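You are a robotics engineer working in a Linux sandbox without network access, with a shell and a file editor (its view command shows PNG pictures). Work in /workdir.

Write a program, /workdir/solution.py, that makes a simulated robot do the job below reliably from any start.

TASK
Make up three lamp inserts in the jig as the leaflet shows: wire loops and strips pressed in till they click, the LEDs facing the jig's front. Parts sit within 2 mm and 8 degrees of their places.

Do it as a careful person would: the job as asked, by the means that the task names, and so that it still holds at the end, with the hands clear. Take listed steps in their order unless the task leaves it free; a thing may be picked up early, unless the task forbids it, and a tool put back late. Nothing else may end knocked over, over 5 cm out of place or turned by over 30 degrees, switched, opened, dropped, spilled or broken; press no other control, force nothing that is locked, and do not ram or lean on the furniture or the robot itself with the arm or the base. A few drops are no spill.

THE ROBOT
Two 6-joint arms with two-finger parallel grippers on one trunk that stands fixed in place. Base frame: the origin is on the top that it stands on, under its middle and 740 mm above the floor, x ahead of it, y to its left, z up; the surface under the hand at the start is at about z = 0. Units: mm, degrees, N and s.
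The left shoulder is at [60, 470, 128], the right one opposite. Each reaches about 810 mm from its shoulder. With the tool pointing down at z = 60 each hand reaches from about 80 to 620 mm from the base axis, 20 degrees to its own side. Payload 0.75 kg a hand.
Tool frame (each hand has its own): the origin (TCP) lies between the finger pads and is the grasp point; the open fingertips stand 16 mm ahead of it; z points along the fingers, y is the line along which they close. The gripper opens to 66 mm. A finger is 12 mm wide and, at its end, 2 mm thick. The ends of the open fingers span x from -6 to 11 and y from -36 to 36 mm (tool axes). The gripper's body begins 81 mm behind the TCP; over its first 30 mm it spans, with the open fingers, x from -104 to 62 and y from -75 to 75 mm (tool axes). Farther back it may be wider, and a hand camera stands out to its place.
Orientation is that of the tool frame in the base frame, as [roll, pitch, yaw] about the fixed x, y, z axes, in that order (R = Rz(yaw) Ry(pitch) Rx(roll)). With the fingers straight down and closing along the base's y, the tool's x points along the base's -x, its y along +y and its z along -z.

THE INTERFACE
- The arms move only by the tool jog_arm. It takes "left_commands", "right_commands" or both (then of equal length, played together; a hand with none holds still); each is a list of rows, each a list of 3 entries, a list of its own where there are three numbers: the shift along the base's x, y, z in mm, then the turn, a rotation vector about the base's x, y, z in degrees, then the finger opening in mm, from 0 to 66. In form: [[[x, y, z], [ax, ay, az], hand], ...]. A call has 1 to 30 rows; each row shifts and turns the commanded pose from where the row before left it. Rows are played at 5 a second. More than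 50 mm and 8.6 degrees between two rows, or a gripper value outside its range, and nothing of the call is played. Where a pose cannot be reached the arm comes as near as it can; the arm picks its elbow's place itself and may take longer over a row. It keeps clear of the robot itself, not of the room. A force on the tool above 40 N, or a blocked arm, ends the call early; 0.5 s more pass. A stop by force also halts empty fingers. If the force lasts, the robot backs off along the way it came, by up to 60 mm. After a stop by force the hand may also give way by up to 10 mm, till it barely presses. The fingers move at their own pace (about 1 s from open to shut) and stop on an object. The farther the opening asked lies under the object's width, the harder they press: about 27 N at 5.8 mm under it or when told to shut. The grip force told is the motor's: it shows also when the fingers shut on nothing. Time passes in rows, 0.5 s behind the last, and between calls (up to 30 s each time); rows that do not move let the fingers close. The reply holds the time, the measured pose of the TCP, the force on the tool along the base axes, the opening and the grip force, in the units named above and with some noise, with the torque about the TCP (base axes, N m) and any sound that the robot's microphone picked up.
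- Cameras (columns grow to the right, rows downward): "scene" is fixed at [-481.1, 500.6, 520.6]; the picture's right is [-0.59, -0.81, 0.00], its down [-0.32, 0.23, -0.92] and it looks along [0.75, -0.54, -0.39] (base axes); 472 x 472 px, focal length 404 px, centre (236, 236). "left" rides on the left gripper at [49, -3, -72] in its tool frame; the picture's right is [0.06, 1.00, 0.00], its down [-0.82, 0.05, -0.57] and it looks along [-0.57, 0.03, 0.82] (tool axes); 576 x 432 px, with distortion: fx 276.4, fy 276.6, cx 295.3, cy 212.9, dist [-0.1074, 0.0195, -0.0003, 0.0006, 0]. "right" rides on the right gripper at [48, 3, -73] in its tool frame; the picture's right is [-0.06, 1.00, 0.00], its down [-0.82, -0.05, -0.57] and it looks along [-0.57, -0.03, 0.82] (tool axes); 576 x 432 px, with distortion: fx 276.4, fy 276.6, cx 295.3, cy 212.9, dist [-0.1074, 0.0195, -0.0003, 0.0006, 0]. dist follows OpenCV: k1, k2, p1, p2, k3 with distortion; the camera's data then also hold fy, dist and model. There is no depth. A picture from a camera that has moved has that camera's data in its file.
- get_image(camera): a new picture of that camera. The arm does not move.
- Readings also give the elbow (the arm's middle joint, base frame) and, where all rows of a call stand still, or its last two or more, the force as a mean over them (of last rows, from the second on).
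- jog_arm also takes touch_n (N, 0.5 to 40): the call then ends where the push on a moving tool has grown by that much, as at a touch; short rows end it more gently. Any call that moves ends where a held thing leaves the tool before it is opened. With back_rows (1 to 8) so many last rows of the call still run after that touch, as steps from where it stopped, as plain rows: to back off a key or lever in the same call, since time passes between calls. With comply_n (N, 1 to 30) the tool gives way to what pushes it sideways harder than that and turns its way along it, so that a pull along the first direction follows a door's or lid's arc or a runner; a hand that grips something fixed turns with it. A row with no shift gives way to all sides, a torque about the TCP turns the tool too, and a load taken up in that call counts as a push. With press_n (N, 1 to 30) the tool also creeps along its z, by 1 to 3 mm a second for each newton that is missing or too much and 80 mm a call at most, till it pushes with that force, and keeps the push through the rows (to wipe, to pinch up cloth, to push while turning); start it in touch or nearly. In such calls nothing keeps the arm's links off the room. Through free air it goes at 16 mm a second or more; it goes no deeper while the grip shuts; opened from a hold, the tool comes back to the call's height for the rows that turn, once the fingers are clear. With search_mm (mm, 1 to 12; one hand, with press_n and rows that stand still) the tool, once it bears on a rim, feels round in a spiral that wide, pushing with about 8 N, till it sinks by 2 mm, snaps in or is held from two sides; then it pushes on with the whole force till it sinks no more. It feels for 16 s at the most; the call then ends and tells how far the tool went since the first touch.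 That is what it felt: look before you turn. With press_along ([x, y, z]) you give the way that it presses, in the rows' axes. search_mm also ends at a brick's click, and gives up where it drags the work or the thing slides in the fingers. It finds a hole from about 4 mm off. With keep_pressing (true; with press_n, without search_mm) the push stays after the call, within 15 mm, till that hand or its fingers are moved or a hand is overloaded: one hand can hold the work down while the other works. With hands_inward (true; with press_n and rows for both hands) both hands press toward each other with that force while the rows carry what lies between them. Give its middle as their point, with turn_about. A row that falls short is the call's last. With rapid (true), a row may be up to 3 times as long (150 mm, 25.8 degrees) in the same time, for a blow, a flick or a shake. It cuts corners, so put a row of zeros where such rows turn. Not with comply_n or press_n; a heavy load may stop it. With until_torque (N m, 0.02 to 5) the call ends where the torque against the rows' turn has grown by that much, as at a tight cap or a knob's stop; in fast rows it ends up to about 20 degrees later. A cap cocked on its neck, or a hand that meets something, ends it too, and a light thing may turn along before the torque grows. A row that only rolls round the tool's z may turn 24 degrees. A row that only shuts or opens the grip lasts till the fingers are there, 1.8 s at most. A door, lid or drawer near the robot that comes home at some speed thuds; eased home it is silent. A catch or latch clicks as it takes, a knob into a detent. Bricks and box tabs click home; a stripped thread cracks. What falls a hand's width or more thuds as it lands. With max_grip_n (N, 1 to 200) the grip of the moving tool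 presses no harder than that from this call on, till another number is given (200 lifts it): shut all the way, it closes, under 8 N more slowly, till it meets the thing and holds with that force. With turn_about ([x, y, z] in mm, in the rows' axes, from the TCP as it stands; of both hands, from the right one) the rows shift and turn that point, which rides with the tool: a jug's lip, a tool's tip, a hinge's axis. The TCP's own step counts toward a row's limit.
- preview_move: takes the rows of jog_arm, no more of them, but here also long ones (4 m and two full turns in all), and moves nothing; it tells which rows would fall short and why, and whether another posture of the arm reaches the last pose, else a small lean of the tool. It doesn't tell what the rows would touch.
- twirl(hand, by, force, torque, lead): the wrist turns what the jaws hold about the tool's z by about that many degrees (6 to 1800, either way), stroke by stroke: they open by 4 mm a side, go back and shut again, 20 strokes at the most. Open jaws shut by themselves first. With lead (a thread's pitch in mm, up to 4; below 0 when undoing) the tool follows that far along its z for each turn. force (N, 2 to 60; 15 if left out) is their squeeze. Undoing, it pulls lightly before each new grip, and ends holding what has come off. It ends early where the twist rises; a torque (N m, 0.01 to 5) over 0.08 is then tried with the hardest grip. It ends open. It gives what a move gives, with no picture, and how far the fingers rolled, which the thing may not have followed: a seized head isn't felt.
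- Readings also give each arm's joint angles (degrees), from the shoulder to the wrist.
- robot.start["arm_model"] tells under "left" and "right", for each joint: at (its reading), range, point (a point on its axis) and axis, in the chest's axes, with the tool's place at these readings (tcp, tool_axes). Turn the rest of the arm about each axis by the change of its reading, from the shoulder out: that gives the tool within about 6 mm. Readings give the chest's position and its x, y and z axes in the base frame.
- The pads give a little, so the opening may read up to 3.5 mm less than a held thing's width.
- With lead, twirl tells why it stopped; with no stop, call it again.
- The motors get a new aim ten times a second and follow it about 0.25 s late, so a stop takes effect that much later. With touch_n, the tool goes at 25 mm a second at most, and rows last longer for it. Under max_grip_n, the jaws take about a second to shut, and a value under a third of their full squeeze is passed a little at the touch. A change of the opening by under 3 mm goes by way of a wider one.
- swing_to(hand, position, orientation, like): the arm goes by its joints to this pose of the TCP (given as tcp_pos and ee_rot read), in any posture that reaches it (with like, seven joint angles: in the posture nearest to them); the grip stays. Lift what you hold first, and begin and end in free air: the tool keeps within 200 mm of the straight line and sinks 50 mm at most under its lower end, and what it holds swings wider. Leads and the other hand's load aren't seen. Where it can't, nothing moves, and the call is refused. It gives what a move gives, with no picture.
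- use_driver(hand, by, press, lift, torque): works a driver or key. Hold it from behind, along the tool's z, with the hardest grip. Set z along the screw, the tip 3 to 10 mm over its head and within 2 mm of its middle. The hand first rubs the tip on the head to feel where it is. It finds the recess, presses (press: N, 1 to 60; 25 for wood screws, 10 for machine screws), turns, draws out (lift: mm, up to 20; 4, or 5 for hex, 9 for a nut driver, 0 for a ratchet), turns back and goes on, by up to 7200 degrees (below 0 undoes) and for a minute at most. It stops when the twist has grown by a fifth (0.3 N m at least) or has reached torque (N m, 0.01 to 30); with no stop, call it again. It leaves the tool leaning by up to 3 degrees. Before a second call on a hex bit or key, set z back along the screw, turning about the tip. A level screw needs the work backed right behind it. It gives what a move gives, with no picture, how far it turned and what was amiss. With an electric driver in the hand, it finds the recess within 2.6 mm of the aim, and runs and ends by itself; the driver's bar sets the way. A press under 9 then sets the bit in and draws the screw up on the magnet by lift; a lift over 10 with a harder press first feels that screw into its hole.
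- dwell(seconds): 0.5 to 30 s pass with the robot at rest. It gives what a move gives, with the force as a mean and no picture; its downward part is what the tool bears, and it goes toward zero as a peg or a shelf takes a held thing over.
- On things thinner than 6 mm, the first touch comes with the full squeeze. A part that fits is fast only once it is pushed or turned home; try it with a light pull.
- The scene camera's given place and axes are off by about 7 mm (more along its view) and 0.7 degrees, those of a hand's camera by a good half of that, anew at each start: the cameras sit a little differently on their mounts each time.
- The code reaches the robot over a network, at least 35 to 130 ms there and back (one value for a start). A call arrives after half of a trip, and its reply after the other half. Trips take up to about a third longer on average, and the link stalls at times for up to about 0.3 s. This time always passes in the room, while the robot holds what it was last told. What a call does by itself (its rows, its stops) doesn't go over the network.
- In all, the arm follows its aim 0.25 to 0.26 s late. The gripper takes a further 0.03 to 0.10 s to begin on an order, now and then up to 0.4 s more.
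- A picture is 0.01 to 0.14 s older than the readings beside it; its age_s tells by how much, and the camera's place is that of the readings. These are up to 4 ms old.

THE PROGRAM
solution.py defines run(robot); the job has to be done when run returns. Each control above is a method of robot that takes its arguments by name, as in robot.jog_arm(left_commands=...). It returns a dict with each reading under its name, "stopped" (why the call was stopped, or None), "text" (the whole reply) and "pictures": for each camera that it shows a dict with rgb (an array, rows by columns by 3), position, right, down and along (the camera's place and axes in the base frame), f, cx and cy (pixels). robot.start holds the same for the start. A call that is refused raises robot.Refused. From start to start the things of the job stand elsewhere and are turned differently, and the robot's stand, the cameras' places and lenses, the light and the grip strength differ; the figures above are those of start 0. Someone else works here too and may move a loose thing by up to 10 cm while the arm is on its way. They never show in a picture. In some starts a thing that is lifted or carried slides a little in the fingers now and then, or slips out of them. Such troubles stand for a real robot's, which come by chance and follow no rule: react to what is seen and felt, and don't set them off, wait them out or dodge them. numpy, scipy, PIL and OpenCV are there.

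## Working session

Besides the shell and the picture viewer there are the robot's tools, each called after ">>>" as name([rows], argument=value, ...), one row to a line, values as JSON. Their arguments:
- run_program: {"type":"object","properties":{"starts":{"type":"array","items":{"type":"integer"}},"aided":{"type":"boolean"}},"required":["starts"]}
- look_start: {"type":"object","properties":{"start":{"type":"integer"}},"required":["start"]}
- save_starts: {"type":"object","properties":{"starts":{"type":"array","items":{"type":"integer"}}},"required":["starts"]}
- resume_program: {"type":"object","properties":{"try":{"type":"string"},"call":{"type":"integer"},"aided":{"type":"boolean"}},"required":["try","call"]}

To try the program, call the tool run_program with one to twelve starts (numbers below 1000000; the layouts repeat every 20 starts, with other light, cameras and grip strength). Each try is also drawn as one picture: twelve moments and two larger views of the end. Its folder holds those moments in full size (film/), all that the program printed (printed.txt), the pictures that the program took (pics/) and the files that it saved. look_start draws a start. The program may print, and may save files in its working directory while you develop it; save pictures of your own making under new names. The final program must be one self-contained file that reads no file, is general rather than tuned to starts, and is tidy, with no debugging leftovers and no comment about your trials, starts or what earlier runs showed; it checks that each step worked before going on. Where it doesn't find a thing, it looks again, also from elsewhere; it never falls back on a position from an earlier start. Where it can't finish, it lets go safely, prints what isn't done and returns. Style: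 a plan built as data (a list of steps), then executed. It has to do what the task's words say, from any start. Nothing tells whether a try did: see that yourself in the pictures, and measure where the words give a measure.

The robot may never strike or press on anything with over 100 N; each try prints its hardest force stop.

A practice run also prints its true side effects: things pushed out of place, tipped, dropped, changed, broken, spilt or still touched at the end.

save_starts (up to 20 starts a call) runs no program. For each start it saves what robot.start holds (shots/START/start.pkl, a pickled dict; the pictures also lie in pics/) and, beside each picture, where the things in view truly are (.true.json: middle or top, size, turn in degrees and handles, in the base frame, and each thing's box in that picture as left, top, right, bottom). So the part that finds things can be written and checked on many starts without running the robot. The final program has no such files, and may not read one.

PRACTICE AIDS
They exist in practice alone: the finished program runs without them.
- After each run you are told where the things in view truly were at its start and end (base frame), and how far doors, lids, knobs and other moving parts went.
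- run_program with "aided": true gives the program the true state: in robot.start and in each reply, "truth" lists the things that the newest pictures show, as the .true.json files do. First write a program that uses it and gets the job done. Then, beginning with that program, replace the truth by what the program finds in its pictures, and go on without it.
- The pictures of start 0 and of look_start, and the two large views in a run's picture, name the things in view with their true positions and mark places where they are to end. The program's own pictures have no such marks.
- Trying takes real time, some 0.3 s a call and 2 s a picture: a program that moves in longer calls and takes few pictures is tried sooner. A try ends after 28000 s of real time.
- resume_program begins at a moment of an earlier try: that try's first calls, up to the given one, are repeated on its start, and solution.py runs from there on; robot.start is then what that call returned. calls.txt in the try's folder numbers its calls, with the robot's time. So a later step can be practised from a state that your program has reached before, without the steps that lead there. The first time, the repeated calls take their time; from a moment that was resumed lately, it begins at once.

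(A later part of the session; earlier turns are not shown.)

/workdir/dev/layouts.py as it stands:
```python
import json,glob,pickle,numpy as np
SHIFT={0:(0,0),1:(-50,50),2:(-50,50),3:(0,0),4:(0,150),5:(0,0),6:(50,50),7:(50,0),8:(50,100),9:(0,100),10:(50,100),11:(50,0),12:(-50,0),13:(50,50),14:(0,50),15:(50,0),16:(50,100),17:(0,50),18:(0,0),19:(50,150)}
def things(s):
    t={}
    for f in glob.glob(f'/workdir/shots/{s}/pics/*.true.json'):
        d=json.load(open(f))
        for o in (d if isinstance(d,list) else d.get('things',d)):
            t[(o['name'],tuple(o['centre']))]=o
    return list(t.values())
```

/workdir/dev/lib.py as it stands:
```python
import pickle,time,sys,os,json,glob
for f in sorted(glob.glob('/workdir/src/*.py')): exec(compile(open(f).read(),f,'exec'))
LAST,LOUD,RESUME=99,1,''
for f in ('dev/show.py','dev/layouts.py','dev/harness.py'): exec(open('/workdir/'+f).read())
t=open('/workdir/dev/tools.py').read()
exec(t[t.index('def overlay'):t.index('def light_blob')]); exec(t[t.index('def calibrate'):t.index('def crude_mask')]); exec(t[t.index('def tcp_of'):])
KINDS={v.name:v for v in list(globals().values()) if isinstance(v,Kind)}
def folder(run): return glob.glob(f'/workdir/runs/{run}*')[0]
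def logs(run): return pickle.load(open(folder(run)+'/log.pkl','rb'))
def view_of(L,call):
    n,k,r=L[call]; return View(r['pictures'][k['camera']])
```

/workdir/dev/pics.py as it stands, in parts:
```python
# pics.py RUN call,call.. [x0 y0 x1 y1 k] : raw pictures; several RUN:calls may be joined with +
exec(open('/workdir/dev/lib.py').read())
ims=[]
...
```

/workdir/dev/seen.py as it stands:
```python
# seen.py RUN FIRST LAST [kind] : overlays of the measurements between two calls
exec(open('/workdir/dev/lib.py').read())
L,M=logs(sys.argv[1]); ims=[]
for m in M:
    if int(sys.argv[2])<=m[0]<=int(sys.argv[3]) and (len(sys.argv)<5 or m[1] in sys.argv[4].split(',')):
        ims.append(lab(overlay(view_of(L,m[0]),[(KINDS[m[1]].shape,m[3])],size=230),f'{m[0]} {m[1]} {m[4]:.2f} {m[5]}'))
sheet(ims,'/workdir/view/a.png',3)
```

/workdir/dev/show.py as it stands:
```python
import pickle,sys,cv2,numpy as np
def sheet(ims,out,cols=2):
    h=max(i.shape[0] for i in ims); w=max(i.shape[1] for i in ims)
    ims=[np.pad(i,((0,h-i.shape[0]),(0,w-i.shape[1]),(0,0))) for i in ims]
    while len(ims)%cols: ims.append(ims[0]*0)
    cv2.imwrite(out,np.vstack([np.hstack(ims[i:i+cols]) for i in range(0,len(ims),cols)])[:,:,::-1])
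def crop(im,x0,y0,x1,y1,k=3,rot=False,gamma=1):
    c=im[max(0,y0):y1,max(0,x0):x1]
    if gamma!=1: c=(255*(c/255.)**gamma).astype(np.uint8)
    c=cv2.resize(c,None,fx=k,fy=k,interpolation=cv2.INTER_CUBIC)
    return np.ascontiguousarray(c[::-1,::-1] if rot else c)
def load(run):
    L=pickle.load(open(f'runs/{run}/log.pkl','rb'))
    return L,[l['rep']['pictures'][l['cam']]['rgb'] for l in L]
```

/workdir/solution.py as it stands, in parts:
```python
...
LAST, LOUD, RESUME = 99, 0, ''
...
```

>>> run_program(starts=[1,2,7,14,3,4,5,6])

```text
start 1: the program ran to its end; ended at 455 s after 331 calls; force stops 0; side effects: none; picture: runs/021_start1/film.png
truly, at the start (base frame, mm): switch cap middle [329.0, 74.0, 11.0], turned -2.0 degrees; switch cap middle [93.0, -14.0, 11.0], turned 83.0 degrees; switch cap middle [230.0, 325.0, 11.0], turned 64.0 degrees; wire loop middle [189.0, -179.0, 24.0], turned -90.0 degrees; wire loop middle [189.0, -224.0, 24.0], turned -90.0 degrees; light strip middle [317.0, 398.0, 156.0], turned 180.0 degrees; wire loop middle [189.0, -269.0, 24.0], turned -90.0 degrees; wire loop middle [241.0, -179.0, 24.0], turned -90.0 degrees; light strip middle [317.0, 340.0, 156.0], turned 180.0 degrees; wire loop middle [241.0, -224.0, 24.0], turned -90.0 degrees; wire loop middle [241.0, -271.0, 24.0], turned -90.0 degrees; light strip middle [317.0, 282.0, 156.0], turned 180.0 degrees; led stick middle [307.0, -482.0, 44.0], turned -90.0 degrees; battery middle [263.0, -482.0, 35.0], turned -90.0 degrees; led stick middle [307.0, -530.0, 44.0], turned -90.0 degrees; battery middle [263.0, -530.0, 35.0], turned -90.0 degrees
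truly, at the end (base frame, mm): switch cap middle [217.0, -40.0, 23.0], turned 178.0 degrees; switch cap middle [217.0, 139.0, 23.0], turned 179.0 degrees; switch cap middle [217.0, 50.0, 23.0], turned -179.0 degrees; wire loop middle [207.0, 50.0, 28.0], turned 2.0 degrees; wire loop middle [231.0, 139.0, 28.0], turned 0.0 degrees; light strip middle [219.0, -40.0, 169.0], turned 177.0 degrees; wire loop middle [231.0, 50.0, 28.0], turned 0.0 degrees; wire loop middle [207.0, -40.0, 28.0], turned -3.0 degrees; light strip middle [219.0, 50.0, 169.0], turned -179.0 degrees; wire loop middle [207.0, 140.0, 28.0], turned -2.0 degrees; wire loop middle [231.0, -41.0, 28.0], turned 0.0 degrees; light strip middle [219.0, 139.0, 169.0], turned 179.0 degrees; led stick middle [307.0, -482.0, 44.0], turned -90.0 degrees; battery middle [263.0, -482.0, 35.0], turned -90.0 degrees; led stick middle [307.0, -530.0, 44.0], turned -90.0 degrees; battery middle [263.0, -530.0, 35.0], turned -90.0 degrees
calls 331 pics 84 wall 597 cpu 39

start 2: the program ran to its end; ended at 495 s after 357 calls; force stops 0; side effects: none; picture: runs/021_start2/film.png
truly, at the start (base frame, mm): switch cap middle [397.0, 291.0, 11.0], turned 128.0 degrees; switch cap middle [99.0, 306.0, 11.0], turned -38.0 degrees; switch cap middle [92.0, 127.0, 11.0], turned 89.0 degrees; wire loop middle [189.0, -179.0, 24.0], turned -90.0 degrees; wire loop middle [189.0, -224.0, 24.0], turned -90.0 degrees; light strip middle [317.0, 398.0, 156.0], turned 180.0 degrees; wire loop middle [189.0, -269.0, 24.0], turned -90.0 degrees; wire loop middle [241.0, -179.0, 24.0], turned -90.0 degrees; light strip middle [317.0, 340.0, 156.0], turned 180.0 degrees; wire loop middle [241.0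, -224.0, 24.0], turned -90.0 degrees; wire loop middle [241.0, -271.0, 24.0], turned -90.0 degrees; light strip middle [317.0, 282.0, 156.0], turned 180.0 degrees; insert leaflet middle [466.0, -102.0, 133.0], turned -81.0 degrees; led stick middle [307.0, -482.0, 44.0], turned -90.0 degrees; battery middle [263.0, -482.0, 35.0], turned -90.0 degrees; led stick middle [307.0, -530.0, 44.0], turned -90.0 degrees
truly, at the end (base frame, mm): switch cap middle [217.0, 50.0, 23.0], turned 180.0 degrees; switch cap middle [216.0, 140.0, 23.0], turned 178.0 degrees; switch cap middle [217.0, -40.0, 23.0], turned -178.0 degrees; wire loop middle [207.0, 50.0, 28.0], turned 0.0 degrees; wire loop middle [231.0, 139.0, 28.0], turned 2.0 degrees; light strip middle [219.0, -40.0, 169.0], turned -180.0 degrees; wire loop middle [231.0, 50.0, 28.0], turned 1.0 degrees; wire loop middle [207.0, -40.0, 28.0], turned 2.0 degrees; light strip middle [219.0, 50.0, 169.0], turned 179.0 degrees; wire loop middle [207.0, 140.0, 28.0], turned -3.0 degrees; wire loop middle [231.0, -39.0, 28.0], turned 1.0 degrees; light strip middle [219.0, 140.0, 169.0], turned 178.0 degrees; led stick middle [307.0, -482.0, 44.0], turned -90.0 degrees; battery middle [263.0, -482.0, 35.0], turned -90.0 degrees; led stick middle [307.0, -530.0, 44.0], turned -90.0 degrees; battery middle [263.0, -530.0, 35.0], turned -90.0 degrees
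calls 357 pics 90 wall 662 cpu 49

start 7: the program ran to its end; ended at 158 s after 131 calls; force stops 6, the hardest at 45 N; side effects: ins cap1 is still touched; picture: runs/021_start7/film.png
truly, at the start (base frame, mm): switch cap middle [338.0, 368.0, 11.0], turned -137.0 degrees; switch cap middle [107.0, 269.0, 11.0], turned -2.0 degrees; switch cap middle [190.0, 153.0, 11.0], turned -69.0 degrees; wire loop middle [289.0, -229.0, 24.0], turned -90.0 degrees; light strip middle [417.0, 348.0, 156.0], turned 180.0 degrees; wire loop middle [341.0, -229.0, 24.0], turned -90.0 degrees; light strip middle [417.0, 290.0, 156.0], turned -180.0 degrees; wire loop middle [341.0, -274.0, 24.0], turned -90.0 degrees; light strip middle [417.0, 232.0, 156.0], turned -180.0 degrees; led stick middle [407.0, -532.0, 44.0], turned -90.0 degrees; battery middle [363.0, -532.0, 35.0], turned -90.0 degrees; led stick middle [407.0, -580.0, 44.0], turned -90.0 degrees; battery middle [363.0, -580.0, 35.0], turned -90.0 degrees; insert leaflet middle [547.0, -47.0, 133.0], turned -89.0 degrees; led stick middle [407.0, -628.0, 44.0], turned -90.0 degrees; battery middle [363.0, -628.0, 35.0], turned -90.0 degrees
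truly, at the end (base frame, mm): switch cap middle [316.0, 91.0, 23.0], turned 179.0 degrees; switch cap middle [107.0, 269.0, 11.0], turned -2.0 degrees; switch cap middle [317.0, -90.0, 23.0], turned -179.0 degrees; light strip middle [417.0, 348.0, 156.0], turned 180.0 degrees; light strip middle [417.0, 290.0, 156.0], turned -180.0 degrees; light strip middle [417.0, 232.0, 156.0], turned -180.0 degrees; insert leaflet middle [547.0, -47.0, 133.0], turned -89.0 degrees; led stick middle [407.0, -532.0, 44.0], turned -90.0 degrees; battery middle [363.0, -532.0, 35.0], turned -90.0 degrees; led stick middle [407.0, -580.0, 44.0], turned -90.0 degrees; battery middle [363.0, -580.0, 35.0], turned -90.0 degrees
cap in the left ring: the left arm was stopped: stopped in row 2 (left hand): the force on the tool passed its limit at 45 N (the readings are from after the stop); the commanded pose is now the measured one
cap in the left ring: the left arm was stopped: stopped in row 5 (left hand): the force on the tool passed its limit at 40 N (the readings are from after the stop); the commanded pose is now the measured one
cap in the left ring: the left arm was stopped: stopped in row 2 (left hand): the force on the tool passed its limit at 41 N (the readings are from after the stop); the commanded pose is now the measured one
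cap in the left ring: the left arm was stopped: stopped in row 2 (left hand): the force on the tool passed its limit at 40 N (the readings are from after the stop); the commanded pose is now the measured one
cap in the left ring: the left arm was stopped: stopped in row 2 (left hand): the force on the tool passed its limit at 40 N (the readings are from after the stop); the commanded pose is now the measured one
cap in the left ring: the left arm was stopped: stopped in row 2 (left hand): the force on the tool passed its limit at 42 N (the readings are from after the stop); the commanded pose is now the measured one
[131] NOT DONE 2
calls 131 pics 25 wall 229 cpu 17

start 14: the program ran to its end; ended at 453 s after 309 calls; force stops 0; side effects: none; picture: runs/021_start14/film.png
truly, at the start (base frame, mm): switch cap middle [99.0, 11.0, 11.0], turned 110.0 degrees; wire loop middle [239.0, -179.0, 24.0], turned -90.0 degrees; wire loop middle [239.0, -224.0, 24.0], turned -90.0 degrees; light strip middle [367.0, 398.0, 156.0], turned 180.0 degrees; wire loop middle [239.0, -269.0, 24.0], turned -90.0 degrees; wire loop middle [291.0, -179.0, 24.0], turned -90.0 degrees; light strip middle [367.0, 340.0, 156.0], turned 180.0 degrees; wire loop middle [291.0, -224.0, 24.0], turned -90.0 degrees; wire loop middle [291.0, -271.0, 24.0], turned -90.0 degrees; light strip middle [367.0, 282.0, 156.0], turned 180.0 degrees; insert leaflet middle [498.0, -27.0, 133.0], turned -92.0 degrees; led stick middle [357.0, -482.0, 44.0], turned -90.0 degrees; battery middle [313.0, -482.0, 35.0], turned -90.0 degrees; led stick middle [357.0, -530.0, 44.0], turned -90.0 degrees
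truly, at the end (base frame, mm): switch cap middle [267.0, 50.0, 23.0], turned 179.0 degrees; switch cap middle [266.0, -40.0, 23.0], turned 177.0 degrees; switch cap middle [267.0, 140.0, 23.0], turned 179.0 degrees; wire loop middle [257.0, 50.0, 28.0], turned -2.0 degrees; wire loop middle [281.0, 140.0, 28.0], turned 4.0 degrees; light strip middle [269.0, -40.0, 169.0], turned 177.0 degrees; wire loop middle [281.0, 49.0, 28.0], turned -1.0 degrees; wire loop middle [257.0, -40.0, 28.0], turned -5.0 degrees; light strip middle [269.0, 50.0, 169.0], turned 178.0 degrees; wire loop middle [257.0, 140.0, 28.0], turned -3.0 degrees; wire loop middle [281.0, -41.0, 28.0], turned 1.0 degrees; light strip middle [269.0, 140.0, 169.0], turned 179.0 degrees; led stick middle [357.0, -482.0, 44.0], turned -90.0 degrees; battery middle [313.0, -482.0, 35.0], turned -90.0 degrees; led stick middle [357.0, -530.0, 44.0], turned -90.0 degrees; battery middle [313.0, -530.0, 35.0], turned -90.0 degrees
cap in the right ring: the cap isn't seen where it was
cap in the middle ring: the left arm was stopped: stopped in row 8 (left hand): the held thing left the tool; the commanded pose is now the measured one
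calls 309 pics 85 wall 590 cpu 51

start 3: the program ran to its end; ended at 629 s after 537 calls; force stops 0; side effects: ins wire6 is still touched; picture: runs/021_start3/film.png
truly, at the start (base frame, mm): switch cap middle [165.0, 75.0, 11.0], turned -120.0 degrees; switch cap middle [156.0, 170.0, 11.0], turned 171.0 degrees; switch cap middle [182.0, 258.0, 11.0], turned -70.0 degrees; wire loop middle [239.0, -229.0, 24.0], turned -90.0 degrees; wire loop middle [239.0, -274.0, 24.0], turned -90.0 degrees; light strip middle [367.0, 348.0, 156.0], turned 180.0 degrees; wire loop middle [239.0, -319.0, 24.0], turned -90.0 degrees; wire loop middle [291.0, -229.0, 24.0], turned -90.0 degrees; light strip middle [367.0, 290.0, 156.0], turned -180.0 degrees; wire loop middle [291.0, -274.0, 24.0], turned -90.0 degrees; wire loop middle [291.0, -321.0, 24.0], turned -90.0 degrees; light strip middle [367.0, 232.0, 156.0], turned -180.0 degrees; insert leaflet middle [462.0, -135.0, 133.0], turned -82.0 degrees; led stick middle [357.0, -532.0, 44.0], turned -90.0 degrees; battery middle [313.0, -532.0, 35.0], turned -90.0 degrees; white knob middle [220.0, -510.0, 8.0], turned -90.0 degrees
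truly, at the end (base frame, mm): switch cap middle [267.0, -90.0, 23.0], turned 179.0 degrees; switch cap middle [269.0, 3.0, 27.0], turned -158.0 degrees; switch cap middle [267.0, 90.0, 23.0], turned -180.0 degrees; wire loop middle [281.0, 7.0, 35.0], turned 21.0 degrees; wire loop middle [257.0, 90.0, 28.0], turned -1.0 degrees; light strip middle [367.0, 348.0, 156.0], turned 180.0 degrees; wire loop middle [281.0, 90.0, 28.0], turned 1.0 degrees; wire loop middle [291.0, -229.0, 24.0], turned -90.0 degrees; light strip middle [367.0, 290.0, 156.0], turned -180.0 degrees; wire loop middle [291.0, -274.0, 24.0], turned -90.0 degrees; wire loop middle [267.0, -20.0, 26.0], turned 2.0 degrees; light strip middle [367.0, 232.0, 156.0], turned -180.0 degrees; insert leaflet middle [462.0, -135.0, 133.0], turned -82.0 degrees
front loop in the middle ring: the loop doesn't sit right
front loop in the middle ring: the loop doesn't go in
front loop in the middle ring: the left arm can't go straight on
[537] Traceback (most recent call last):
  File "solution.py", line 1812, in carry_out
    return step.do(bench)
           ~~~~~~~^^^^^^^
  File "solution.py", line 1801, in do
    put_in(bench, holding[0] if holding else self.fetch(bench), self.holder(bench), self.seat)
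    ~~~~~~^^^^^^^^^^^^^^^^^^^^^^^^^^^^^^^^^^^^^^^^^^^^^^^^^^^^^^^^^^^^^^^^^^^^^^^^^^^^^^^^^^^^
  File "solution.py", line 1714, in put_in
    insertion.run()
    ~~~~~~~~~~~~~^^
  File "solution.py", line 1701, in run
    self.arm.glide(pose(Z * (self.left()[2] + self.handling.mouth + 5)) @ self.arm.at, 0.2)
    ~~~~~~~~~~~~~~^^^^^^^^^^^^^^^^^^^^^^^^^^^^^^^^^^^^^^^^^^^^^^^^^^^^^^^^^^^^^^^^^^^^^^^^^
  File "solution.py", line 908, in glide
    raise Trouble(f"the {self.side} arm can't go straight on")
<run_path>.Trouble: the left arm can't go straight on

During handling of the above exception, another exception occurred:

Traceback (most recent call last):
  File "solution.py", line 1871, in run
    carry_out(BENCH, PLAN[n - 1])
    ~~~~~~~~~^^^^^^^^^^^^^^^^^^^^
  File "solution.py", line 1816, in carry_out
    recover(bench)
    ~~~~~~~^^^^^^^
  File "solution.py", line 1756, in recover
    arm.glide(pose(Z * 25) @ arm.at if part else backed(arm.at, STANDOFF), 0.2)
    ~~~~~~~~~^^^^^^^^^^^^^^^^^^^^^^^^^^^^^^^^^^^^^^^^^^^^^^^^^^^^^^^^^^^^^^^^^^
  File "solution.py", line 908, in glide
    raise Trouble(f"the {self.side} arm can't go straight on")
<run_path>.Trouble: the left arm can't go straight on

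calls 537 pics 114 wall 1009 cpu 39

start 4: the program ran to its end; ended at 1014 s after 972 calls; force stops 0; side effects: none; picture: runs/021_start4/film.png
truly, at the start (base frame, mm): switch cap middle [346.0, 219.0, 11.0], turned 146.0 degrees; switch cap middle [241.0, 549.0, 11.0], turned 97.0 degrees; switch cap middle [140.0, 122.0, 11.0], turned -55.0 degrees; wire loop middle [239.0, -79.0, 24.0], turned -90.0 degrees; wire loop middle [239.0, -124.0, 24.0], turned -90.0 degrees; light strip middle [367.0, 498.0, 156.0], turned 180.0 degrees; wire loop middle [239.0, -169.0, 24.0], turned -90.0 degrees; wire loop middle [291.0, -79.0, 24.0], turned -90.0 degrees; light strip middle [367.0, 440.0, 156.0], turned 180.0 degrees; wire loop middle [291.0, -124.0, 24.0], turned -90.0 degrees; wire loop middle [291.0, -171.0, 24.0], turned -90.0 degrees; light strip middle [367.0, 382.0, 156.0], turned 180.0 degrees; insert leaflet middle [518.0, 5.0, 133.0], turned -98.0 degrees; led stick middle [357.0, -382.0, 44.0], turned -90.0 degrees; battery middle [313.0, -382.0, 35.0], turned -90.0 degrees; white knob middle [220.0, -360.0, 8.0], turned -90.0 degrees
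truly, at the end (base frame, mm): switch cap middle [266.0, 150.0, 23.0], turned 179.0 degrees; switch cap middle [266.0, 240.0, 23.0], turned 179.0 degrees; switch cap middle [266.0, 60.0, 23.0], turned 179.0 degrees; wire loop middle [281.0, 240.0, 28.0], turned -1.0 degrees; wire loop middle [281.0, 150.0, 28.0], turned -2.0 degrees; light strip middle [269.0, 60.0, 169.0], turned 179.0 degrees; wire loop middle [281.0, 60.0, 28.0], turned 1.0 degrees; wire loop middle [257.0, 241.0, 28.0], turned -3.0 degrees; light strip middle [269.0, 150.0, 169.0], turned 180.0 degrees; wire loop middle [257.0, 150.0, 28.0], turned 2.0 degrees; wire loop middle [257.0, 61.0, 28.0], turned -1.0 degrees; light strip middle [344.0, 217.0, 11.0], turned 0.0 degrees; insert leaflet middle [518.0, 5.0, 133.0], turned -98.0 degrees
strip in the left ring: the strip doesn't go in
strip in the left ring: the strip doesn't go in
strip in the left ring: the strip doesn't sit right
strip in the left ring: the fingers didn't get hold of the strip
strip in the left ring: the fingers didn't get hold of the strip
strip in the left ring: the fingers didn't get hold of the strip
[972] NOT DONE 12
calls 972 pics 227 wall 1601 cpu 92

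start 5: the program ran to its end; ended at 649 s after 567 calls; force stops 0; side effects: none; picture: runs/021_start5/film.png
truly, at the start (base frame, mm): switch cap middle [309.0, 425.0, 11.0], turned -142.0 degrees; switch cap middle [122.0, 2.0, 11.0], turned -25.0 degrees; switch cap middle [116.0, 224.0, 11.0], turned -156.0 degrees; wire loop middle [239.0, -229.0, 24.0], turned -90.0 degrees; wire loop middle [239.0, -274.0, 24.0], turned -90.0 degrees; light strip middle [367.0, 348.0, 156.0], turned 180.0 degrees; wire loop middle [239.0, -319.0, 24.0], turned -90.0 degrees; wire loop middle [291.0, -229.0, 24.0], turned -90.0 degrees; light strip middle [367.0, 290.0, 156.0], turned 180.0 degrees; wire loop middle [291.0, -274.0, 24.0], turned -90.0 degrees; wire loop middle [291.0, -321.0, 24.0], turned -90.0 degrees; light strip middle [367.0, 232.0, 156.0], turned 180.0 degrees; insert leaflet middle [519.0, -23.0, 133.0], turned -105.0 degrees; led stick middle [357.0, -532.0, 44.0], turned -90.0 degrees; battery middle [313.0, -532.0, 35.0], turned -90.0 degrees; led stick middle [357.0, -580.0, 44.0], turned -90.0 degrees
truly, at the end (base frame, mm): switch cap middle [266.0, 90.0, 23.0], turned 179.0 degrees; switch cap middle [267.0, -90.0, 23.0], turned 180.0 degrees; switch cap middle [267.0, 0.0, 23.0], turned 179.0 degrees; wire loop middle [281.0, -1.0, 28.0], turned 1.0 degrees; wire loop middle [257.0, 91.0, 28.0], turned -2.0 degrees; light strip middle [269.0, -90.0, 169.0], turned 180.0 degrees; wire loop middle [281.0, 90.0, 28.0], turned 3.0 degrees; wire loop middle [257.0, -90.0, 29.0], turned 0.0 degrees; light strip middle [269.0, 0.0, 169.0], turned 180.0 degrees; wire loop middle [281.0, -90.0, 28.0], turned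 0.0 degrees; wire loop middle [257.0, 0.0, 28.0], turned -3.0 degrees; light strip middle [269.0, 90.0, 169.0], turned 178.0 degrees; led stick middle [357.0, -532.0, 44.0], turned -90.0 degrees; battery middle [313.0, -532.0, 35.0], turned -90.0 degrees; led stick middle [357.0, -580.0, 44.0], turned -90.0 degrees; battery middle [313.0, -580.0, 35.0], turned -90.0 degrees
calls 567 pics 124 wall 948 cpu 52

start 6: the program ran to its end; ended at 460 s after 350 calls; force stops 0; side effects: none; picture: runs/021_start6/film.png
truly, at the start (base frame, mm): switch cap middle [216.0, 164.0, 11.0], turned -124.0 degrees; switch cap middle [337.0, 358.0, 11.0], turned -159.0 degrees; switch cap middle [279.0, 454.0, 11.0], turned -11.0 degrees; wire loop middle [289.0, -179.0, 24.0], turned -90.0 degrees; wire loop middle [289.0, -224.0, 24.0], turned -90.0 degrees; light strip middle [417.0, 398.0, 156.0], turned 180.0 degrees; wire loop middle [289.0, -269.0, 24.0], turned -90.0 degrees; wire loop middle [341.0, -179.0, 24.0], turned -90.0 degrees; light strip middle [417.0, 340.0, 156.0], turned -180.0 degrees; wire loop middle [341.0, -224.0, 24.0], turned -90.0 degrees; wire loop middle [341.0, -271.0, 24.0], turned -90.0 degrees; light strip middle [417.0, 282.0, 156.0], turned -180.0 degrees; insert leaflet middle [553.0, 23.0, 133.0], turned -79.0 degrees; white knob middle [270.0, -460.0, 8.0], turned -90.0 degrees; battery middle [363.0, -482.0, 35.0], turned -90.0 degrees; led stick middle [407.0, -482.0, 44.0], turned -90.0 degrees
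truly, at the end (base frame, mm): switch cap middle [316.0, -40.0, 23.0], turned -180.0 degrees; switch cap middle [317.0, 50.0, 23.0], turned -180.0 degrees; switch cap middle [317.0, 140.0, 23.0], turned -178.0 degrees; wire loop middle [307.0, 50.0, 28.0], turned 0.0 degrees; wire loop middle [331.0, 141.0, 28.0], turned -2.0 degrees; light strip middle [319.0, -40.0, 169.0], turned 178.0 degrees; wire loop middle [331.0, 50.0, 28.0], turned 3.0 degrees; wire loop middle [307.0, -40.0, 28.0], turned -1.0 degrees; light strip middle [319.0, 50.0, 169.0], turned 179.0 degrees; wire loop middle [307.0, 140.0, 28.0], turned 3.0 degrees; wire loop middle [331.0, -40.0, 28.0], turned 2.0 degrees; light strip middle [319.0, 140.0, 169.0], turned -178.0 degrees; led stick middle [407.0, -482.0, 44.0], turned -90.0 degrees; battery middle [363.0, -482.0, 35.0], turned -90.0 degrees; led stick middle [407.0, -530.0, 44.0], turned -90.0 degrees; battery middle [363.0, -530.0, 35.0], turned -90.0 degrees
calls 350 pics 90 wall 619 cpu 40
```

```bash
cd /workdir; cat > dev/n.sh <<'E'
#!/bin/bash
# n.sh RUN FIRST LAST [grep -v pattern]
awk -v a=$2 -v b=$3 '{c=substr($1,2)+0; if (c>=a && c<=b) print}' /workdir/runs/$1/notes.txt | grep -vE "heard None None|${4:-dq \[}" | sed 's/  */ /g; s/\[ /[/g; s/ noise .*//' | cut -c1-${5:-170}
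E
chmod +x dev/n.sh; dev/n.sh 021_start7 38 80; sed -n 55,75p runs/021_start7/calls.txt | cut -c1-200
```

```text
[38] see ring True 0.81 inn [-0.16 -0.02 0.34 0.09 0.41 -0.32] prior [0.54 0.52 0.76 0.34 0.33 0.38]
[38] see cap True 0.79 inn [0.23 -0.99 0.89 0.5 0.15 -0.19] prior [0.44 0.5 0.65 1.04 1.04 2.02]
[38] seated True [True] [0.16 -0.34 0.07 0.46 0.13 -0.17]
[38] == 2 cap in the left ring wall 78
[38] chosen cap 0.27 left [344.34 369.46 -0. ] 6.36 0.24
[41] see cap True 0.78 inn [-0.97 -1.11 -1.08 -0.51 -0.73 -0.69] prior [4.84 5.92 3.7 1.1 0.9 1.95]
[42] settled [0.76 0.25 0.11 -0.03 0.23 0.05] 6
[43] see cap True 0.73 inn [-0.12 -0.09 0.16 0. -0.31 -0.11] prior [0.4 0.55 0.76 0.38 0.33 0.49]
[44] step [2.02 -0.38 0.82 -0.21 -0.13 -0.06]
[45] settled [0.54 -0.76 0.36 -0.15 0.4 0.04] 5
[46] shut 5.40 20.30 [0.97 0.01 -0.37 -0.39 -0.16 -0.04]
[49] see ring True 0.87 inn [1.05 -3.53 -7.12 -1.02 -0.29 -1.45] prior [2.35 2.32 2.17 0.49 0.45 1.03]
[49] see cap True 0.83 inn [0.16 -0.15 -0.07 0.14 -0.64 0.12] prior [0.24 1.34 1.21 2.5 0.64 0.65]
[49] doubt True [0.4 0.46 1.64 0.59 0.51 0.91] pinch [-0.16 0.02 0.04 -0.43 0.12 -0.07]
[50] settled [-0.73 0.45 -1.26 0.08 0.09 -0.14] 4
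[51] see ring True 0.87 inn [1.58 -1.33 -8.03 -0.91 -0.08 -2.31] prior [0.46 0.48 1.64 0.36 0.38 0.83]
[51] see cap True 0.81 inn [0.01 -0.03 -0.12 -0. -0.3 -0.05] prior [0.13 0.49 0.6 0.93 0.36 0.38]
[51] doubt True [0.23 0.32 0.96 0.55 0.46 0.67] pinch [-0.09 0. 0.16 -0.52 0.17 -0.06]
[51] step [-2.11 1.21 -7.48 0.64 0.25 -1.26]
[52] step [-2. 1.68 -7.43 0.62 0.04 0.01]
[53] step [-1.93 1.8 -7.35 0.35 -0.18 -0.2 ]
[54] step [-1.84 1.86 -7.23 0.13 -0.33 0. ]
[55] step [-1.69 1.98 -7.16 0.04 -0.59 0.18]
[56] step [-1.78 2. -7.1 -0.11 -0.78 0.52]
[57] step [-1.64 2. -7.08 -0.26 -0.9 0.32]
[58] step [-1.61 2.02 -6.96 -0.36 -0.97 0.22]
[59] settled [-1.59 2.11 -6.87 -0.35 -0.98 0.22] 0
[60] see ring True 0.80 inn [0.15 -0.9 -1.84 -0.35 0.26 -0.57] prior [0.39 0.45 0.98 0.35 0.37 0.6 ]
[60] see cap True 0.83 inn [-0.25 -0.38 0.03 -0.95 0.45 -0.08] prior [0.1 0.49 0.55 0.91 0.3 0.3 ]
[60] doubt True [0.21 0.31 0.78 0.55 0.44 0.57] pinch [-0.24 -0.03 0.15 -0.36 -0.59 -0.03]
[60] step [-1.79 2.28 -7.79 -1. -0.75 0.12]
[61] step [-1.91 2.7 -7.56 0.48 0.17 -0.15]
[62] step [-1.87 2.8 -7.32 0.29 0.06 -0.4 ]
[63] step [-1.74 3.22 -6.59 0.2 -0.11 -0.16]
[64] step [-0.54 3.79 -5.23 0.1 -0.31 -0.01]
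[65] step [-0.11 4.07 -4.19 -0.41 -0.32 0.52]
[66] step [-0.05 4.12 -3.71 -0.49 -0.29 0.21]
[67] step [-0.45 4.05 -3.73 -0.89 -0.12 0.02]
[68] settled [-0.5 3.94 -3.73 -1.09 0.08 0.06] 0
[69] see ring True 0.40 inn [-0.52 -0.69 0.93 -0.25 -0.07 0.16] prior [0.36 0.4 0.74 0.34 0.36 0.52]
[69] see cap False 0.74 inn [1.86 -1.22 1.36 -4.15 -4.31 0.59] prior [0.09 0.48 0.54 0.91 0.26 0.26]
[69] see cap False 0.81 inn [1.94 -1.2 1.58 -4.4 -6.11 -0.07] prior [0.23 3.37 3.05 6.07 0.66 0.66]
[69] doubt False [0.32 3.38 3.11 6.08 0.75 0.83] pinch [-0.25 -0.03 0.14 -0.36 -0.6 -0.03]
[69] step [-0.13 4.4 -3.31 -1.05 0.07 0.17]
[70] step [-0.06 4.37 -3.31 -1.32 0.12 0.07]
[71] step [-0.07 4.41 -3.42 -0.55 1.28 0.36]
[72] step [0.15 4.48 -3.37 -0.01 0.46 0.16]
[73] step [0.13 4.5 -3.39 -0.13 0.46 0.03]
[74] step [0.04 4.39 -3.34 -0.56 0.83 0.21]
[75] step [0.27 4.41 -3.3 -0.23 0.2 0.07]
[76] step [0.25 4.25 -3.43 -0.44 0.38 -0.08]
[77] settled [0.22 4.17 -3.39 -0.69 0.66 -0.02] 0
[77] step [0.28 4.07 -2.89 -0.74 0.62 -0.02]
[78] step [0.28 3.98 -2.83 -1.12 0.54 0.09]
[79] step [0.25 3.82 -2.8 -1.45 1. 0.2 ]
[80] step [0.31 3.74 -2.84 -1.48 0.68 0.16]
55 85.6 s jog_arm
56 86.5 s jog_arm
57 87.5 s jog_arm
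58 88.4 s jog_arm
59 89.4 s jog_arm
60 89.4 s get_image
61 90.8 s jog_arm
62 91.7 s jog_arm
63 92.6 s jog_arm
64 93.6 s jog_arm
65 94.5 s jog_arm
66 95.5 s jog_arm
67 96.4 s jog_arm
68 97.4 s jog_arm
69 97.4 s get_image
70 99.5 s jog_arm
71 100.4 s jog_arm
72 101.3 s jog_arm
73 102.3 s jog_arm
74 103.2 s jog_arm
75 104.2 s jog_arm
```

```bash
cd /workdir; python3 dev/seen.py 021_start7 30 69 ring; grep -E "^\[(3[0-8]|49|51|60)\].*ring" runs/021_start7/notes.txt | sed 's/  */ /g' | cut -c1-220
```

```text
[38] see ring True 0.81 inn [-0.16 -0.02 0.34 0.09 0.41 -0.32] prior [0.54 0.52 0.76 0.34 0.33 0.38] noise [0.19 0.47 0.66 0.62 0.6 0.61]
[38] == 2 cap in the left ring wall 78
[49] see ring True 0.87 inn [ 1.05 -3.53 -7.12 -1.02 -0.29 -1.45] prior [2.35 2.32 2.17 0.49 0.45 1.03] noise [ 2.25 1.09 8.21 8.41 15.86 1.55]
[51] see ring True 0.87 inn [ 1.58 -1.33 -8.03 -0.91 -0.08 -2.31] prior [0.46 0.48 1.64 0.36 0.38 0.83] noise [0.34 0.56 1.3 4.43 2.88 0.94]
[60] see ring True 0.80 inn [ 0.15 -0.9 -1.84 -0.35 0.26 -0.57] prior [0.39 0.45 0.98 0.35 0.37 0.6 ] noise [0.29 0.46 0.98 3.06 2.44 1.11]
```

View /workdir/view/a.png

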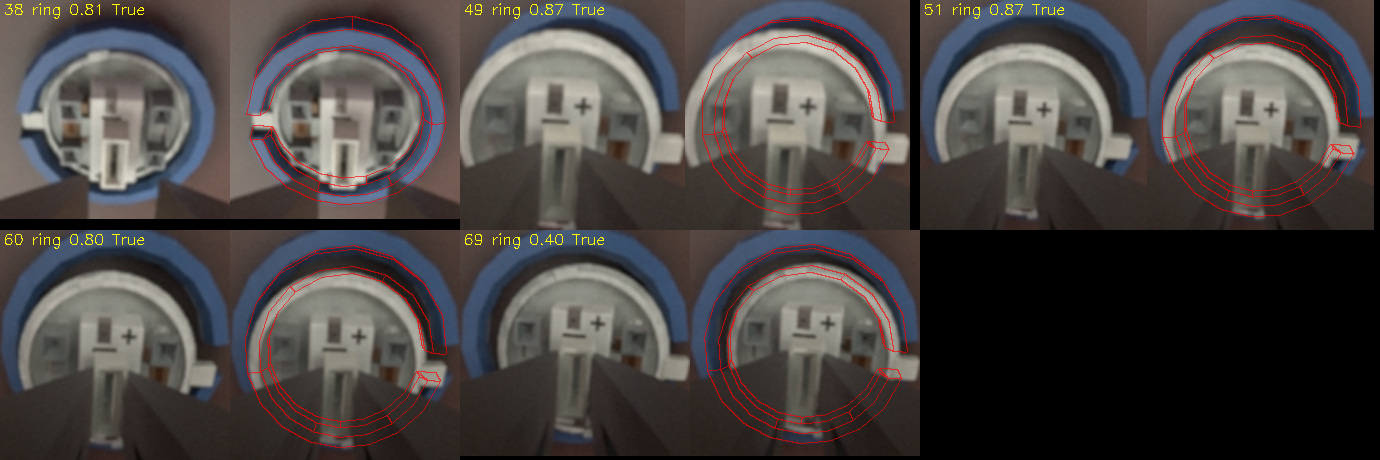

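```bash
cd /workdir; grep -nE "==|TROUBLE" runs/021_start3/notes.txt | cut -c1-120; dev/n.sh 021_start3 0 400 "dq \[|step|settled" | awk '/== 7/,/TROUBLE/' | head -70
```

```text
3:[0] == 0 survey wall 0
21:[16] == 1 cap in the right ring wall 39
67:[38] == 2 cap in the left ring wall 79
112:[60] == 3 cap in the middle ring wall 123
155:[82] == 4 back loop in the left ring wall 166
208:[106] == 5 front loop in the left ring wall 214
264:[130] == 6 back loop in the middle ring wall 256
319:[154] == 7 front loop in the middle ring wall 296
364:[174] TROUBLE the loop doesn't sit right
1021:[423] TROUBLE the loop doesn't go in
1319:[537] TROUBLE the left arm can't go straight on
[154] == 7 front loop in the middle ring wall 296
[154] chosen loop 0.00 right [291.31 -319.47 12.06] 1.90 0.00
[156] see loop rack True 0.55 inn [-0.76 -0.16 -0.12 -0.17 0.24 -0.05] prior [3.2 3.2 2.7 0.69 0.65 0.92]
[156] see loop True 0.96 inn [-0.35 -0.19 -0.13 0.4 -2.12 -0.38] prior [0.58 0.79 0.61 2.02 4.01 2.02]
[158] see loop rack True 0.63 inn [-0.26 0.14 -0.27 -0.12 0.15 0.04] prior [0.6 0.54 0.64 0.27 0.29 0.28]
[158] see loop True 0.92 inn [0.05 -0.2 -0.01 -1.13 -0.42 0.33] prior [0.35 0.51 0.43 1.47 1.27 1.18]
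[162] shut 1.30 32.90 [0.18 0.45 0.17 0.43 0.11 -0.24]
[165] see cap True 0.69 inn [-1.43 -0.16 0.5 -0.33 0.55 1.13] prior [3.45 3.25 3.5 0.88 0.84 1.29]
[165] see loop True 0.79 inn [0.32 1.57 0.47 1.15 -0.36 -0.21] prior [0.26 1.42 1.21 2.5 0.64 0.65]
[165] doubt True [0.39 0.96 1.25 2.29 0.71 0.8 ] pinch [0.67 0.04 0.25 -0.14 0.52 0.14]
[167] see cap True 0.72 inn [0.09 -0.15 -0.54 -0.02 -0.03 0.22] prior [0.43 0.49 0.84 0.44 0.44 0.5 ]
[167] see loop True 0.81 inn [0.11 0.24 0.15 -0.77 0.09 -0.12] prior [0.22 0.98 1.12 2.39 0.57 0.63]
[167] doubt True [0.26 0.91 1.18 2.14 0.63 0.72] pinch [0.83 0.06 0.31 -0.17 0.33 0.18]
[169] press 0 [-0.13 0.37 -2.24 0.01 -0.44 -0.37] False [-1.7, -3.5, 2.5]
[170] heard snap None
[170] press 0 [-0.62 0.08 0.05 0.13 -0.41 -0.3 ] True [-2.0, -3.8, 2.8]
[171] eased [-0.45 -0.29 0.35 0.15 -0.17 -0.59] True [1.6, 2.4, 0.1]
[172] heard pop None
[174] see cap True 0.71 inn [0.07 -0.21 0.16 -0.17 -0.01 0.24] prior [0.49 0.51 0.67 0.36 0.34 0.37]
[174] see loop True 0.87 inn [-0.35 -0.22 0.11 -0.47 0.27 0.16] prior [0.44 0.5 0.68 1.05 1.04 2.03]
[174] seated False [True] [-0.13 -0.05 0.04 0.03 -0.04 0.34]
[174] TROUBLE the loop doesn't sit right
```

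```bash
cd /workdir; python3 - <<'E'
exec(open('/workdir/dev/lib.py').read())
L,M=logs('021_start3')
for c in (170,172): print(c,L[c][2]['heard'],'|',L[c][2]['text'][-420:].replace('\n',' ; '))
print([k for k in L[172][2]])
E
for r in runs/021_*; do echo $r $(grep -E "heard [^N]|==" $r/notes.txt | sed -E 's/\[([0-9]+)\] heard (.*) None/\2@\1/; s/.*== ([0-9]+).*/|\1/' | cut -c1-30); done; dev/n.sh 021_start3 175 215 "dq \[|step|settled"
```

```text
170 snap | ee_rot: [179.8, 15.5, -88.1] ; right_ft_force: [-2.0, -3.8, 2.8] ; right_moment: [-0.1, -0.02, 0.12] ; right_gripper_width: 1.3 ; right_finger_force: 33.2 ; right_joint angles: [64.2, 26.9, 0.0, 87.7, 9.2, 52.2, -32.5] ; right_elbow: [142.0, -300.1, 369.0] ; right joints allow a turn about the tool's z of: [200.0, -140.0] ; chest position: [0.0, -0.1, 128.0] ; chest axes: [[1.0, 0.0, 0.0], [0.0, 1.0, 0.0], [0.0, 0.0, 1.0]] ; heard: snap
172 pop | ht_ft_force: [1.8, 2.4, 0.8] ; right_mean force: [1.17, 2.28, 0.66] ; right_moment: [-0.08, 0.11, 0.0] ; right_gripper_width: 8.8 ; right_finger_force: 0.1 ; right_joint angles: [64.4, 26.9, 0.0, 87.7, 9.0, 51.8, -32.5] ; right_elbow: [142.0, -300.1, 369.0] ; right joints allow a turn about the tool's z of: [200.0, -140.0] ; chest position: [0.0, -0.1, 128.0] ; chest axes: [[1.0, 0.0, 0.0], [0.0, 1.0, 0.0], [0.0, 0.0, 1.0]] ; heard: pop
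['stopped', 'text', 'time_s', 'left_tcp_pos', 'left_ee_rot', 'left_ft_force', 'left_mean force', 'left_moment', 'left_gripper_width', 'left_finger_force', 'left_joint angles', 'left_elbow', 'right_tcp_pos', 'right_ee_rot', 'right_ft_force', 'right_mean force', 'right_moment', 'right_gripper_width', 'right_finger_force', 'right_joint angles', 'right_elbow', "right joints allow a turn about the tool's z of", 'chest position', 'chest axes', 'heard', 'pictures']
runs/021_start1 |0 |1 |2 |3 |4 snap@108 |5 snap@130 |6 snap@153 |7 snap@178 |8 snap@197 |9 snap@222 |10 snap@253 |11 snap@291 |12 snap@324
runs/021_start14 |0 |1 |2 |3 |4 snap@111 |5 snap@133 |6 snap@155 |7 snap@174 |8 snap@195 |9 snap@213 |10 snap@246 |11 snap@276 |12 snap@302
runs/021_start2 |0 |1 |2 |3 |4 snap@143 |5 snap@168 |6 snap@194 |7 snap@213 |8 snap@232 pop@233 snap@235 pop@241 snap@242 |9 snap@263 |10 snap@295 |11 snap@323 |12 snap@350
runs/021_start3 |0 |1 |2 |3 |4 snap@102 |5 snap@126 |6 snap@150 |7 snap@170 pop@172 snap@185 pop@496
runs/021_start4 |0 |1 |2 |3 |4 snap@143 |5 snap@168 |6 snap@193 |7 snap@213 |8 snap@235 |9 snap@260 |10 snap@292 |11 snap@329 |12 pop@395 snap@912 pop@913 snap@923 pop@924 snap@929
runs/021_start5 |0 |1 |2 |3 |4 snap@106 |5 snap@125 |6 snap@150 |7 snap@171 |8 snap@199 |9 snap@223 |10 pop@256 snap@489 |11 snap@529 |12 snap@560
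runs/021_start6 |0 |1 |2 |3 |4 snap@114 |5 snap@145 |6 snap@169 |7 snap@207 |8 snap@226 |9 snap@250 |10 snap@285 |11 snap@312 |12 snap@343
runs/021_start7 |0 |1 |2
[177] see cap True 0.71 inn [-0.57 -0.8 0.81 0.22 0.31 0.84] prior [5.07 4.88 4.86 1.07 0.94 1.24]
[177] see loop True 0.85 inn [0.17 -0.09 0.16 -0.15 -0.43 0.46] prior [0.38 0.6 0.93 1. 0.94 1.44]
[179] see cap True 0.74 inn [-0.09 0.1 -0.04 0.09 0.1 0.05] prior [0.45 0.58 0.94 0.41 0.43 0.53]
[179] see loop True 0.78 inn [-0.01 -0.04 -0.04 -0.13 0.03 0.16] prior [0.31 0.46 0.63 0.89 0.79 1.09]
[185] heard snap None
[185] shut 1.30 32.80 [0.05 0.88 0.26 0.35 -0.25 -0.26]
[188] see cap False 0.16 inn [-0.14 -0.68 -0.63 0.41 -0.03 0.84] prior [0.42 0.51 0.69 0.61 0.6 1.07]
[188] see loop True 0.58 inn [0.28 -0.5 -0.41 -0.37 -0.02 0.27] prior [0.27 1.42 1.21 2.5 0.64 0.65]
[188] doubt True [0.56 1.2 1.29 2.49 0.85 1.24] pinch [0.33 -0.04 0.17 0.06 0.11 -0.1 ]
[190] see cap True 0.31 inn [-1.47 -0.31 5.36 -1.97 -0.56 -0.33] prior [0.48 0.56 0.84 0.61 0.6 1.07]
[190] see loop True 0.64 inn [0.18 -0. -0.25 0.67 0.14 0.2 ] prior [0.24 1.14 1.15 2.55 0.61 0.64]
[190] doubt True [0.3 1.07 1.23 2.49 0.78 0.94] pinch [0.44 -0.06 0.25 0.08 0.05 -0.15]
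[192] press 0 [0.29 -0.48 -3.17 0.24 0.31 0.13] False [-1.7, 2.9, 1.7]
[193] press 0 [0.77 0.06 -1.09 0.22 0.21 0.43] False [-2.5, 3.5, 3.0]
[194] press 0 [1.17 0.13 -0.09 0.19 0.08 0.56] False [-3.6, 4.9, 4.4]
[195] press 0 [1.99 0.09 0.62 0.13 -0.15 0.25] False [-2.1, 4.3, 4.9]
[196] press 0 [2.44 0.18 1.13 0.11 -0.24 0.3 ] False [-2.3, 3.8, 5.4]
[197] press 3 [3.03 -0.77 3.91 -0.38 -0.34 0.6 ] False [-3.6, 5.4, 2.4]
[198] press 3 [2.74 -0.53 4.12 -0.49 -0.36 0.73] False [-3.0, 7.3, 7.3]
[199] press 6 [2.5 -0.48 4.21 -0.58 -0.3 0.87] False [-2.2, 4.3, 8.3]
[200] press 9 [2.36 -0.66 4.12 -0.73 -0.07 1.1 ] False [-1.8, 4.0, 10.9]
[201] press 12 [2.26 -0.63 4.12 -0.88 0.24 1.24] False [-2.4, 3.8, 15.4]
[202] eased [2.03 -0.11 3.72 -0.84 0.29 1.09] False [1.1, -3.2, 1.6]
[203] see cap False 0.63 inn [2.01 -0.18 -4.08 0.05 0.25 -0.9 ] prior [0.38 0.44 0.69 0.58 0.51 0.7 ]
[203] see loop True 0.47 inn [0.19 -0.22 -0.65 1.18 0.06 0.19] prior [0.23 1.17 1.22 2.62 0.6 0.64]
[203] doubt True [0.45 1.24 1.38 2.63 0.78 0.94] pinch [0.64 -0.07 0.37 0.07 -0.28 -0.17]
[207] see cap False 0.30 inn [-1.66 0.92 4.75 0.4 1.1 0.49] prior [0.5 0.57 0.82 0.58 0.51 0.7 ]
[207] see loop True 0.61 inn [0.25 0.17 0.19 -0.92 -0.13 0.19] prior [0.23 1.25 1.26 2.69 0.6 0.64]
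[207] doubt True [0.53 1.19 1.45 2.57 0.78 0.94] pinch [0.41 -0.08 0.32 0.09 -0.41 -0.21]
[208] press 0 [0.17 -0.23 -2.9 -1.14 0.22 -0.02] False [-1.7, 2.2, 0.8]
[209] press 0 [0.79 -0.36 -1.31 -1.2 0.03 -0.07] False [-2.0, 4.1, 1.9]
[210] press 0 [2.7 -0.62 2.5 -1.55 -0.46 -0.21] False [-3.9, 6.9, 1.2]
[211] press 0 [2.2 0.37 3.49 -1.38 -0.41 -0.44] False [-1.7, 1.6, 4.8]
[212] press 0 [2.2 0.38 3.7 -1.42 -0.43 -0.44] False [-1.9, 2.5, 6.7]
[213] press 3 [2.46 0.09 3.79 -1.51 -0.51 -0.2 ] False [-1.5, 4.0, 5.5]
[214] press 6 [2.34 -0.14 3.99 -1.54 -0.52 -0.12] False [-2.3, 2.5, 7.2]
[215] press 9 [2.13 -0.19 4.07 -1.62 -0.49 -0.16] False [-1.8, 2.4, 11.0]
```

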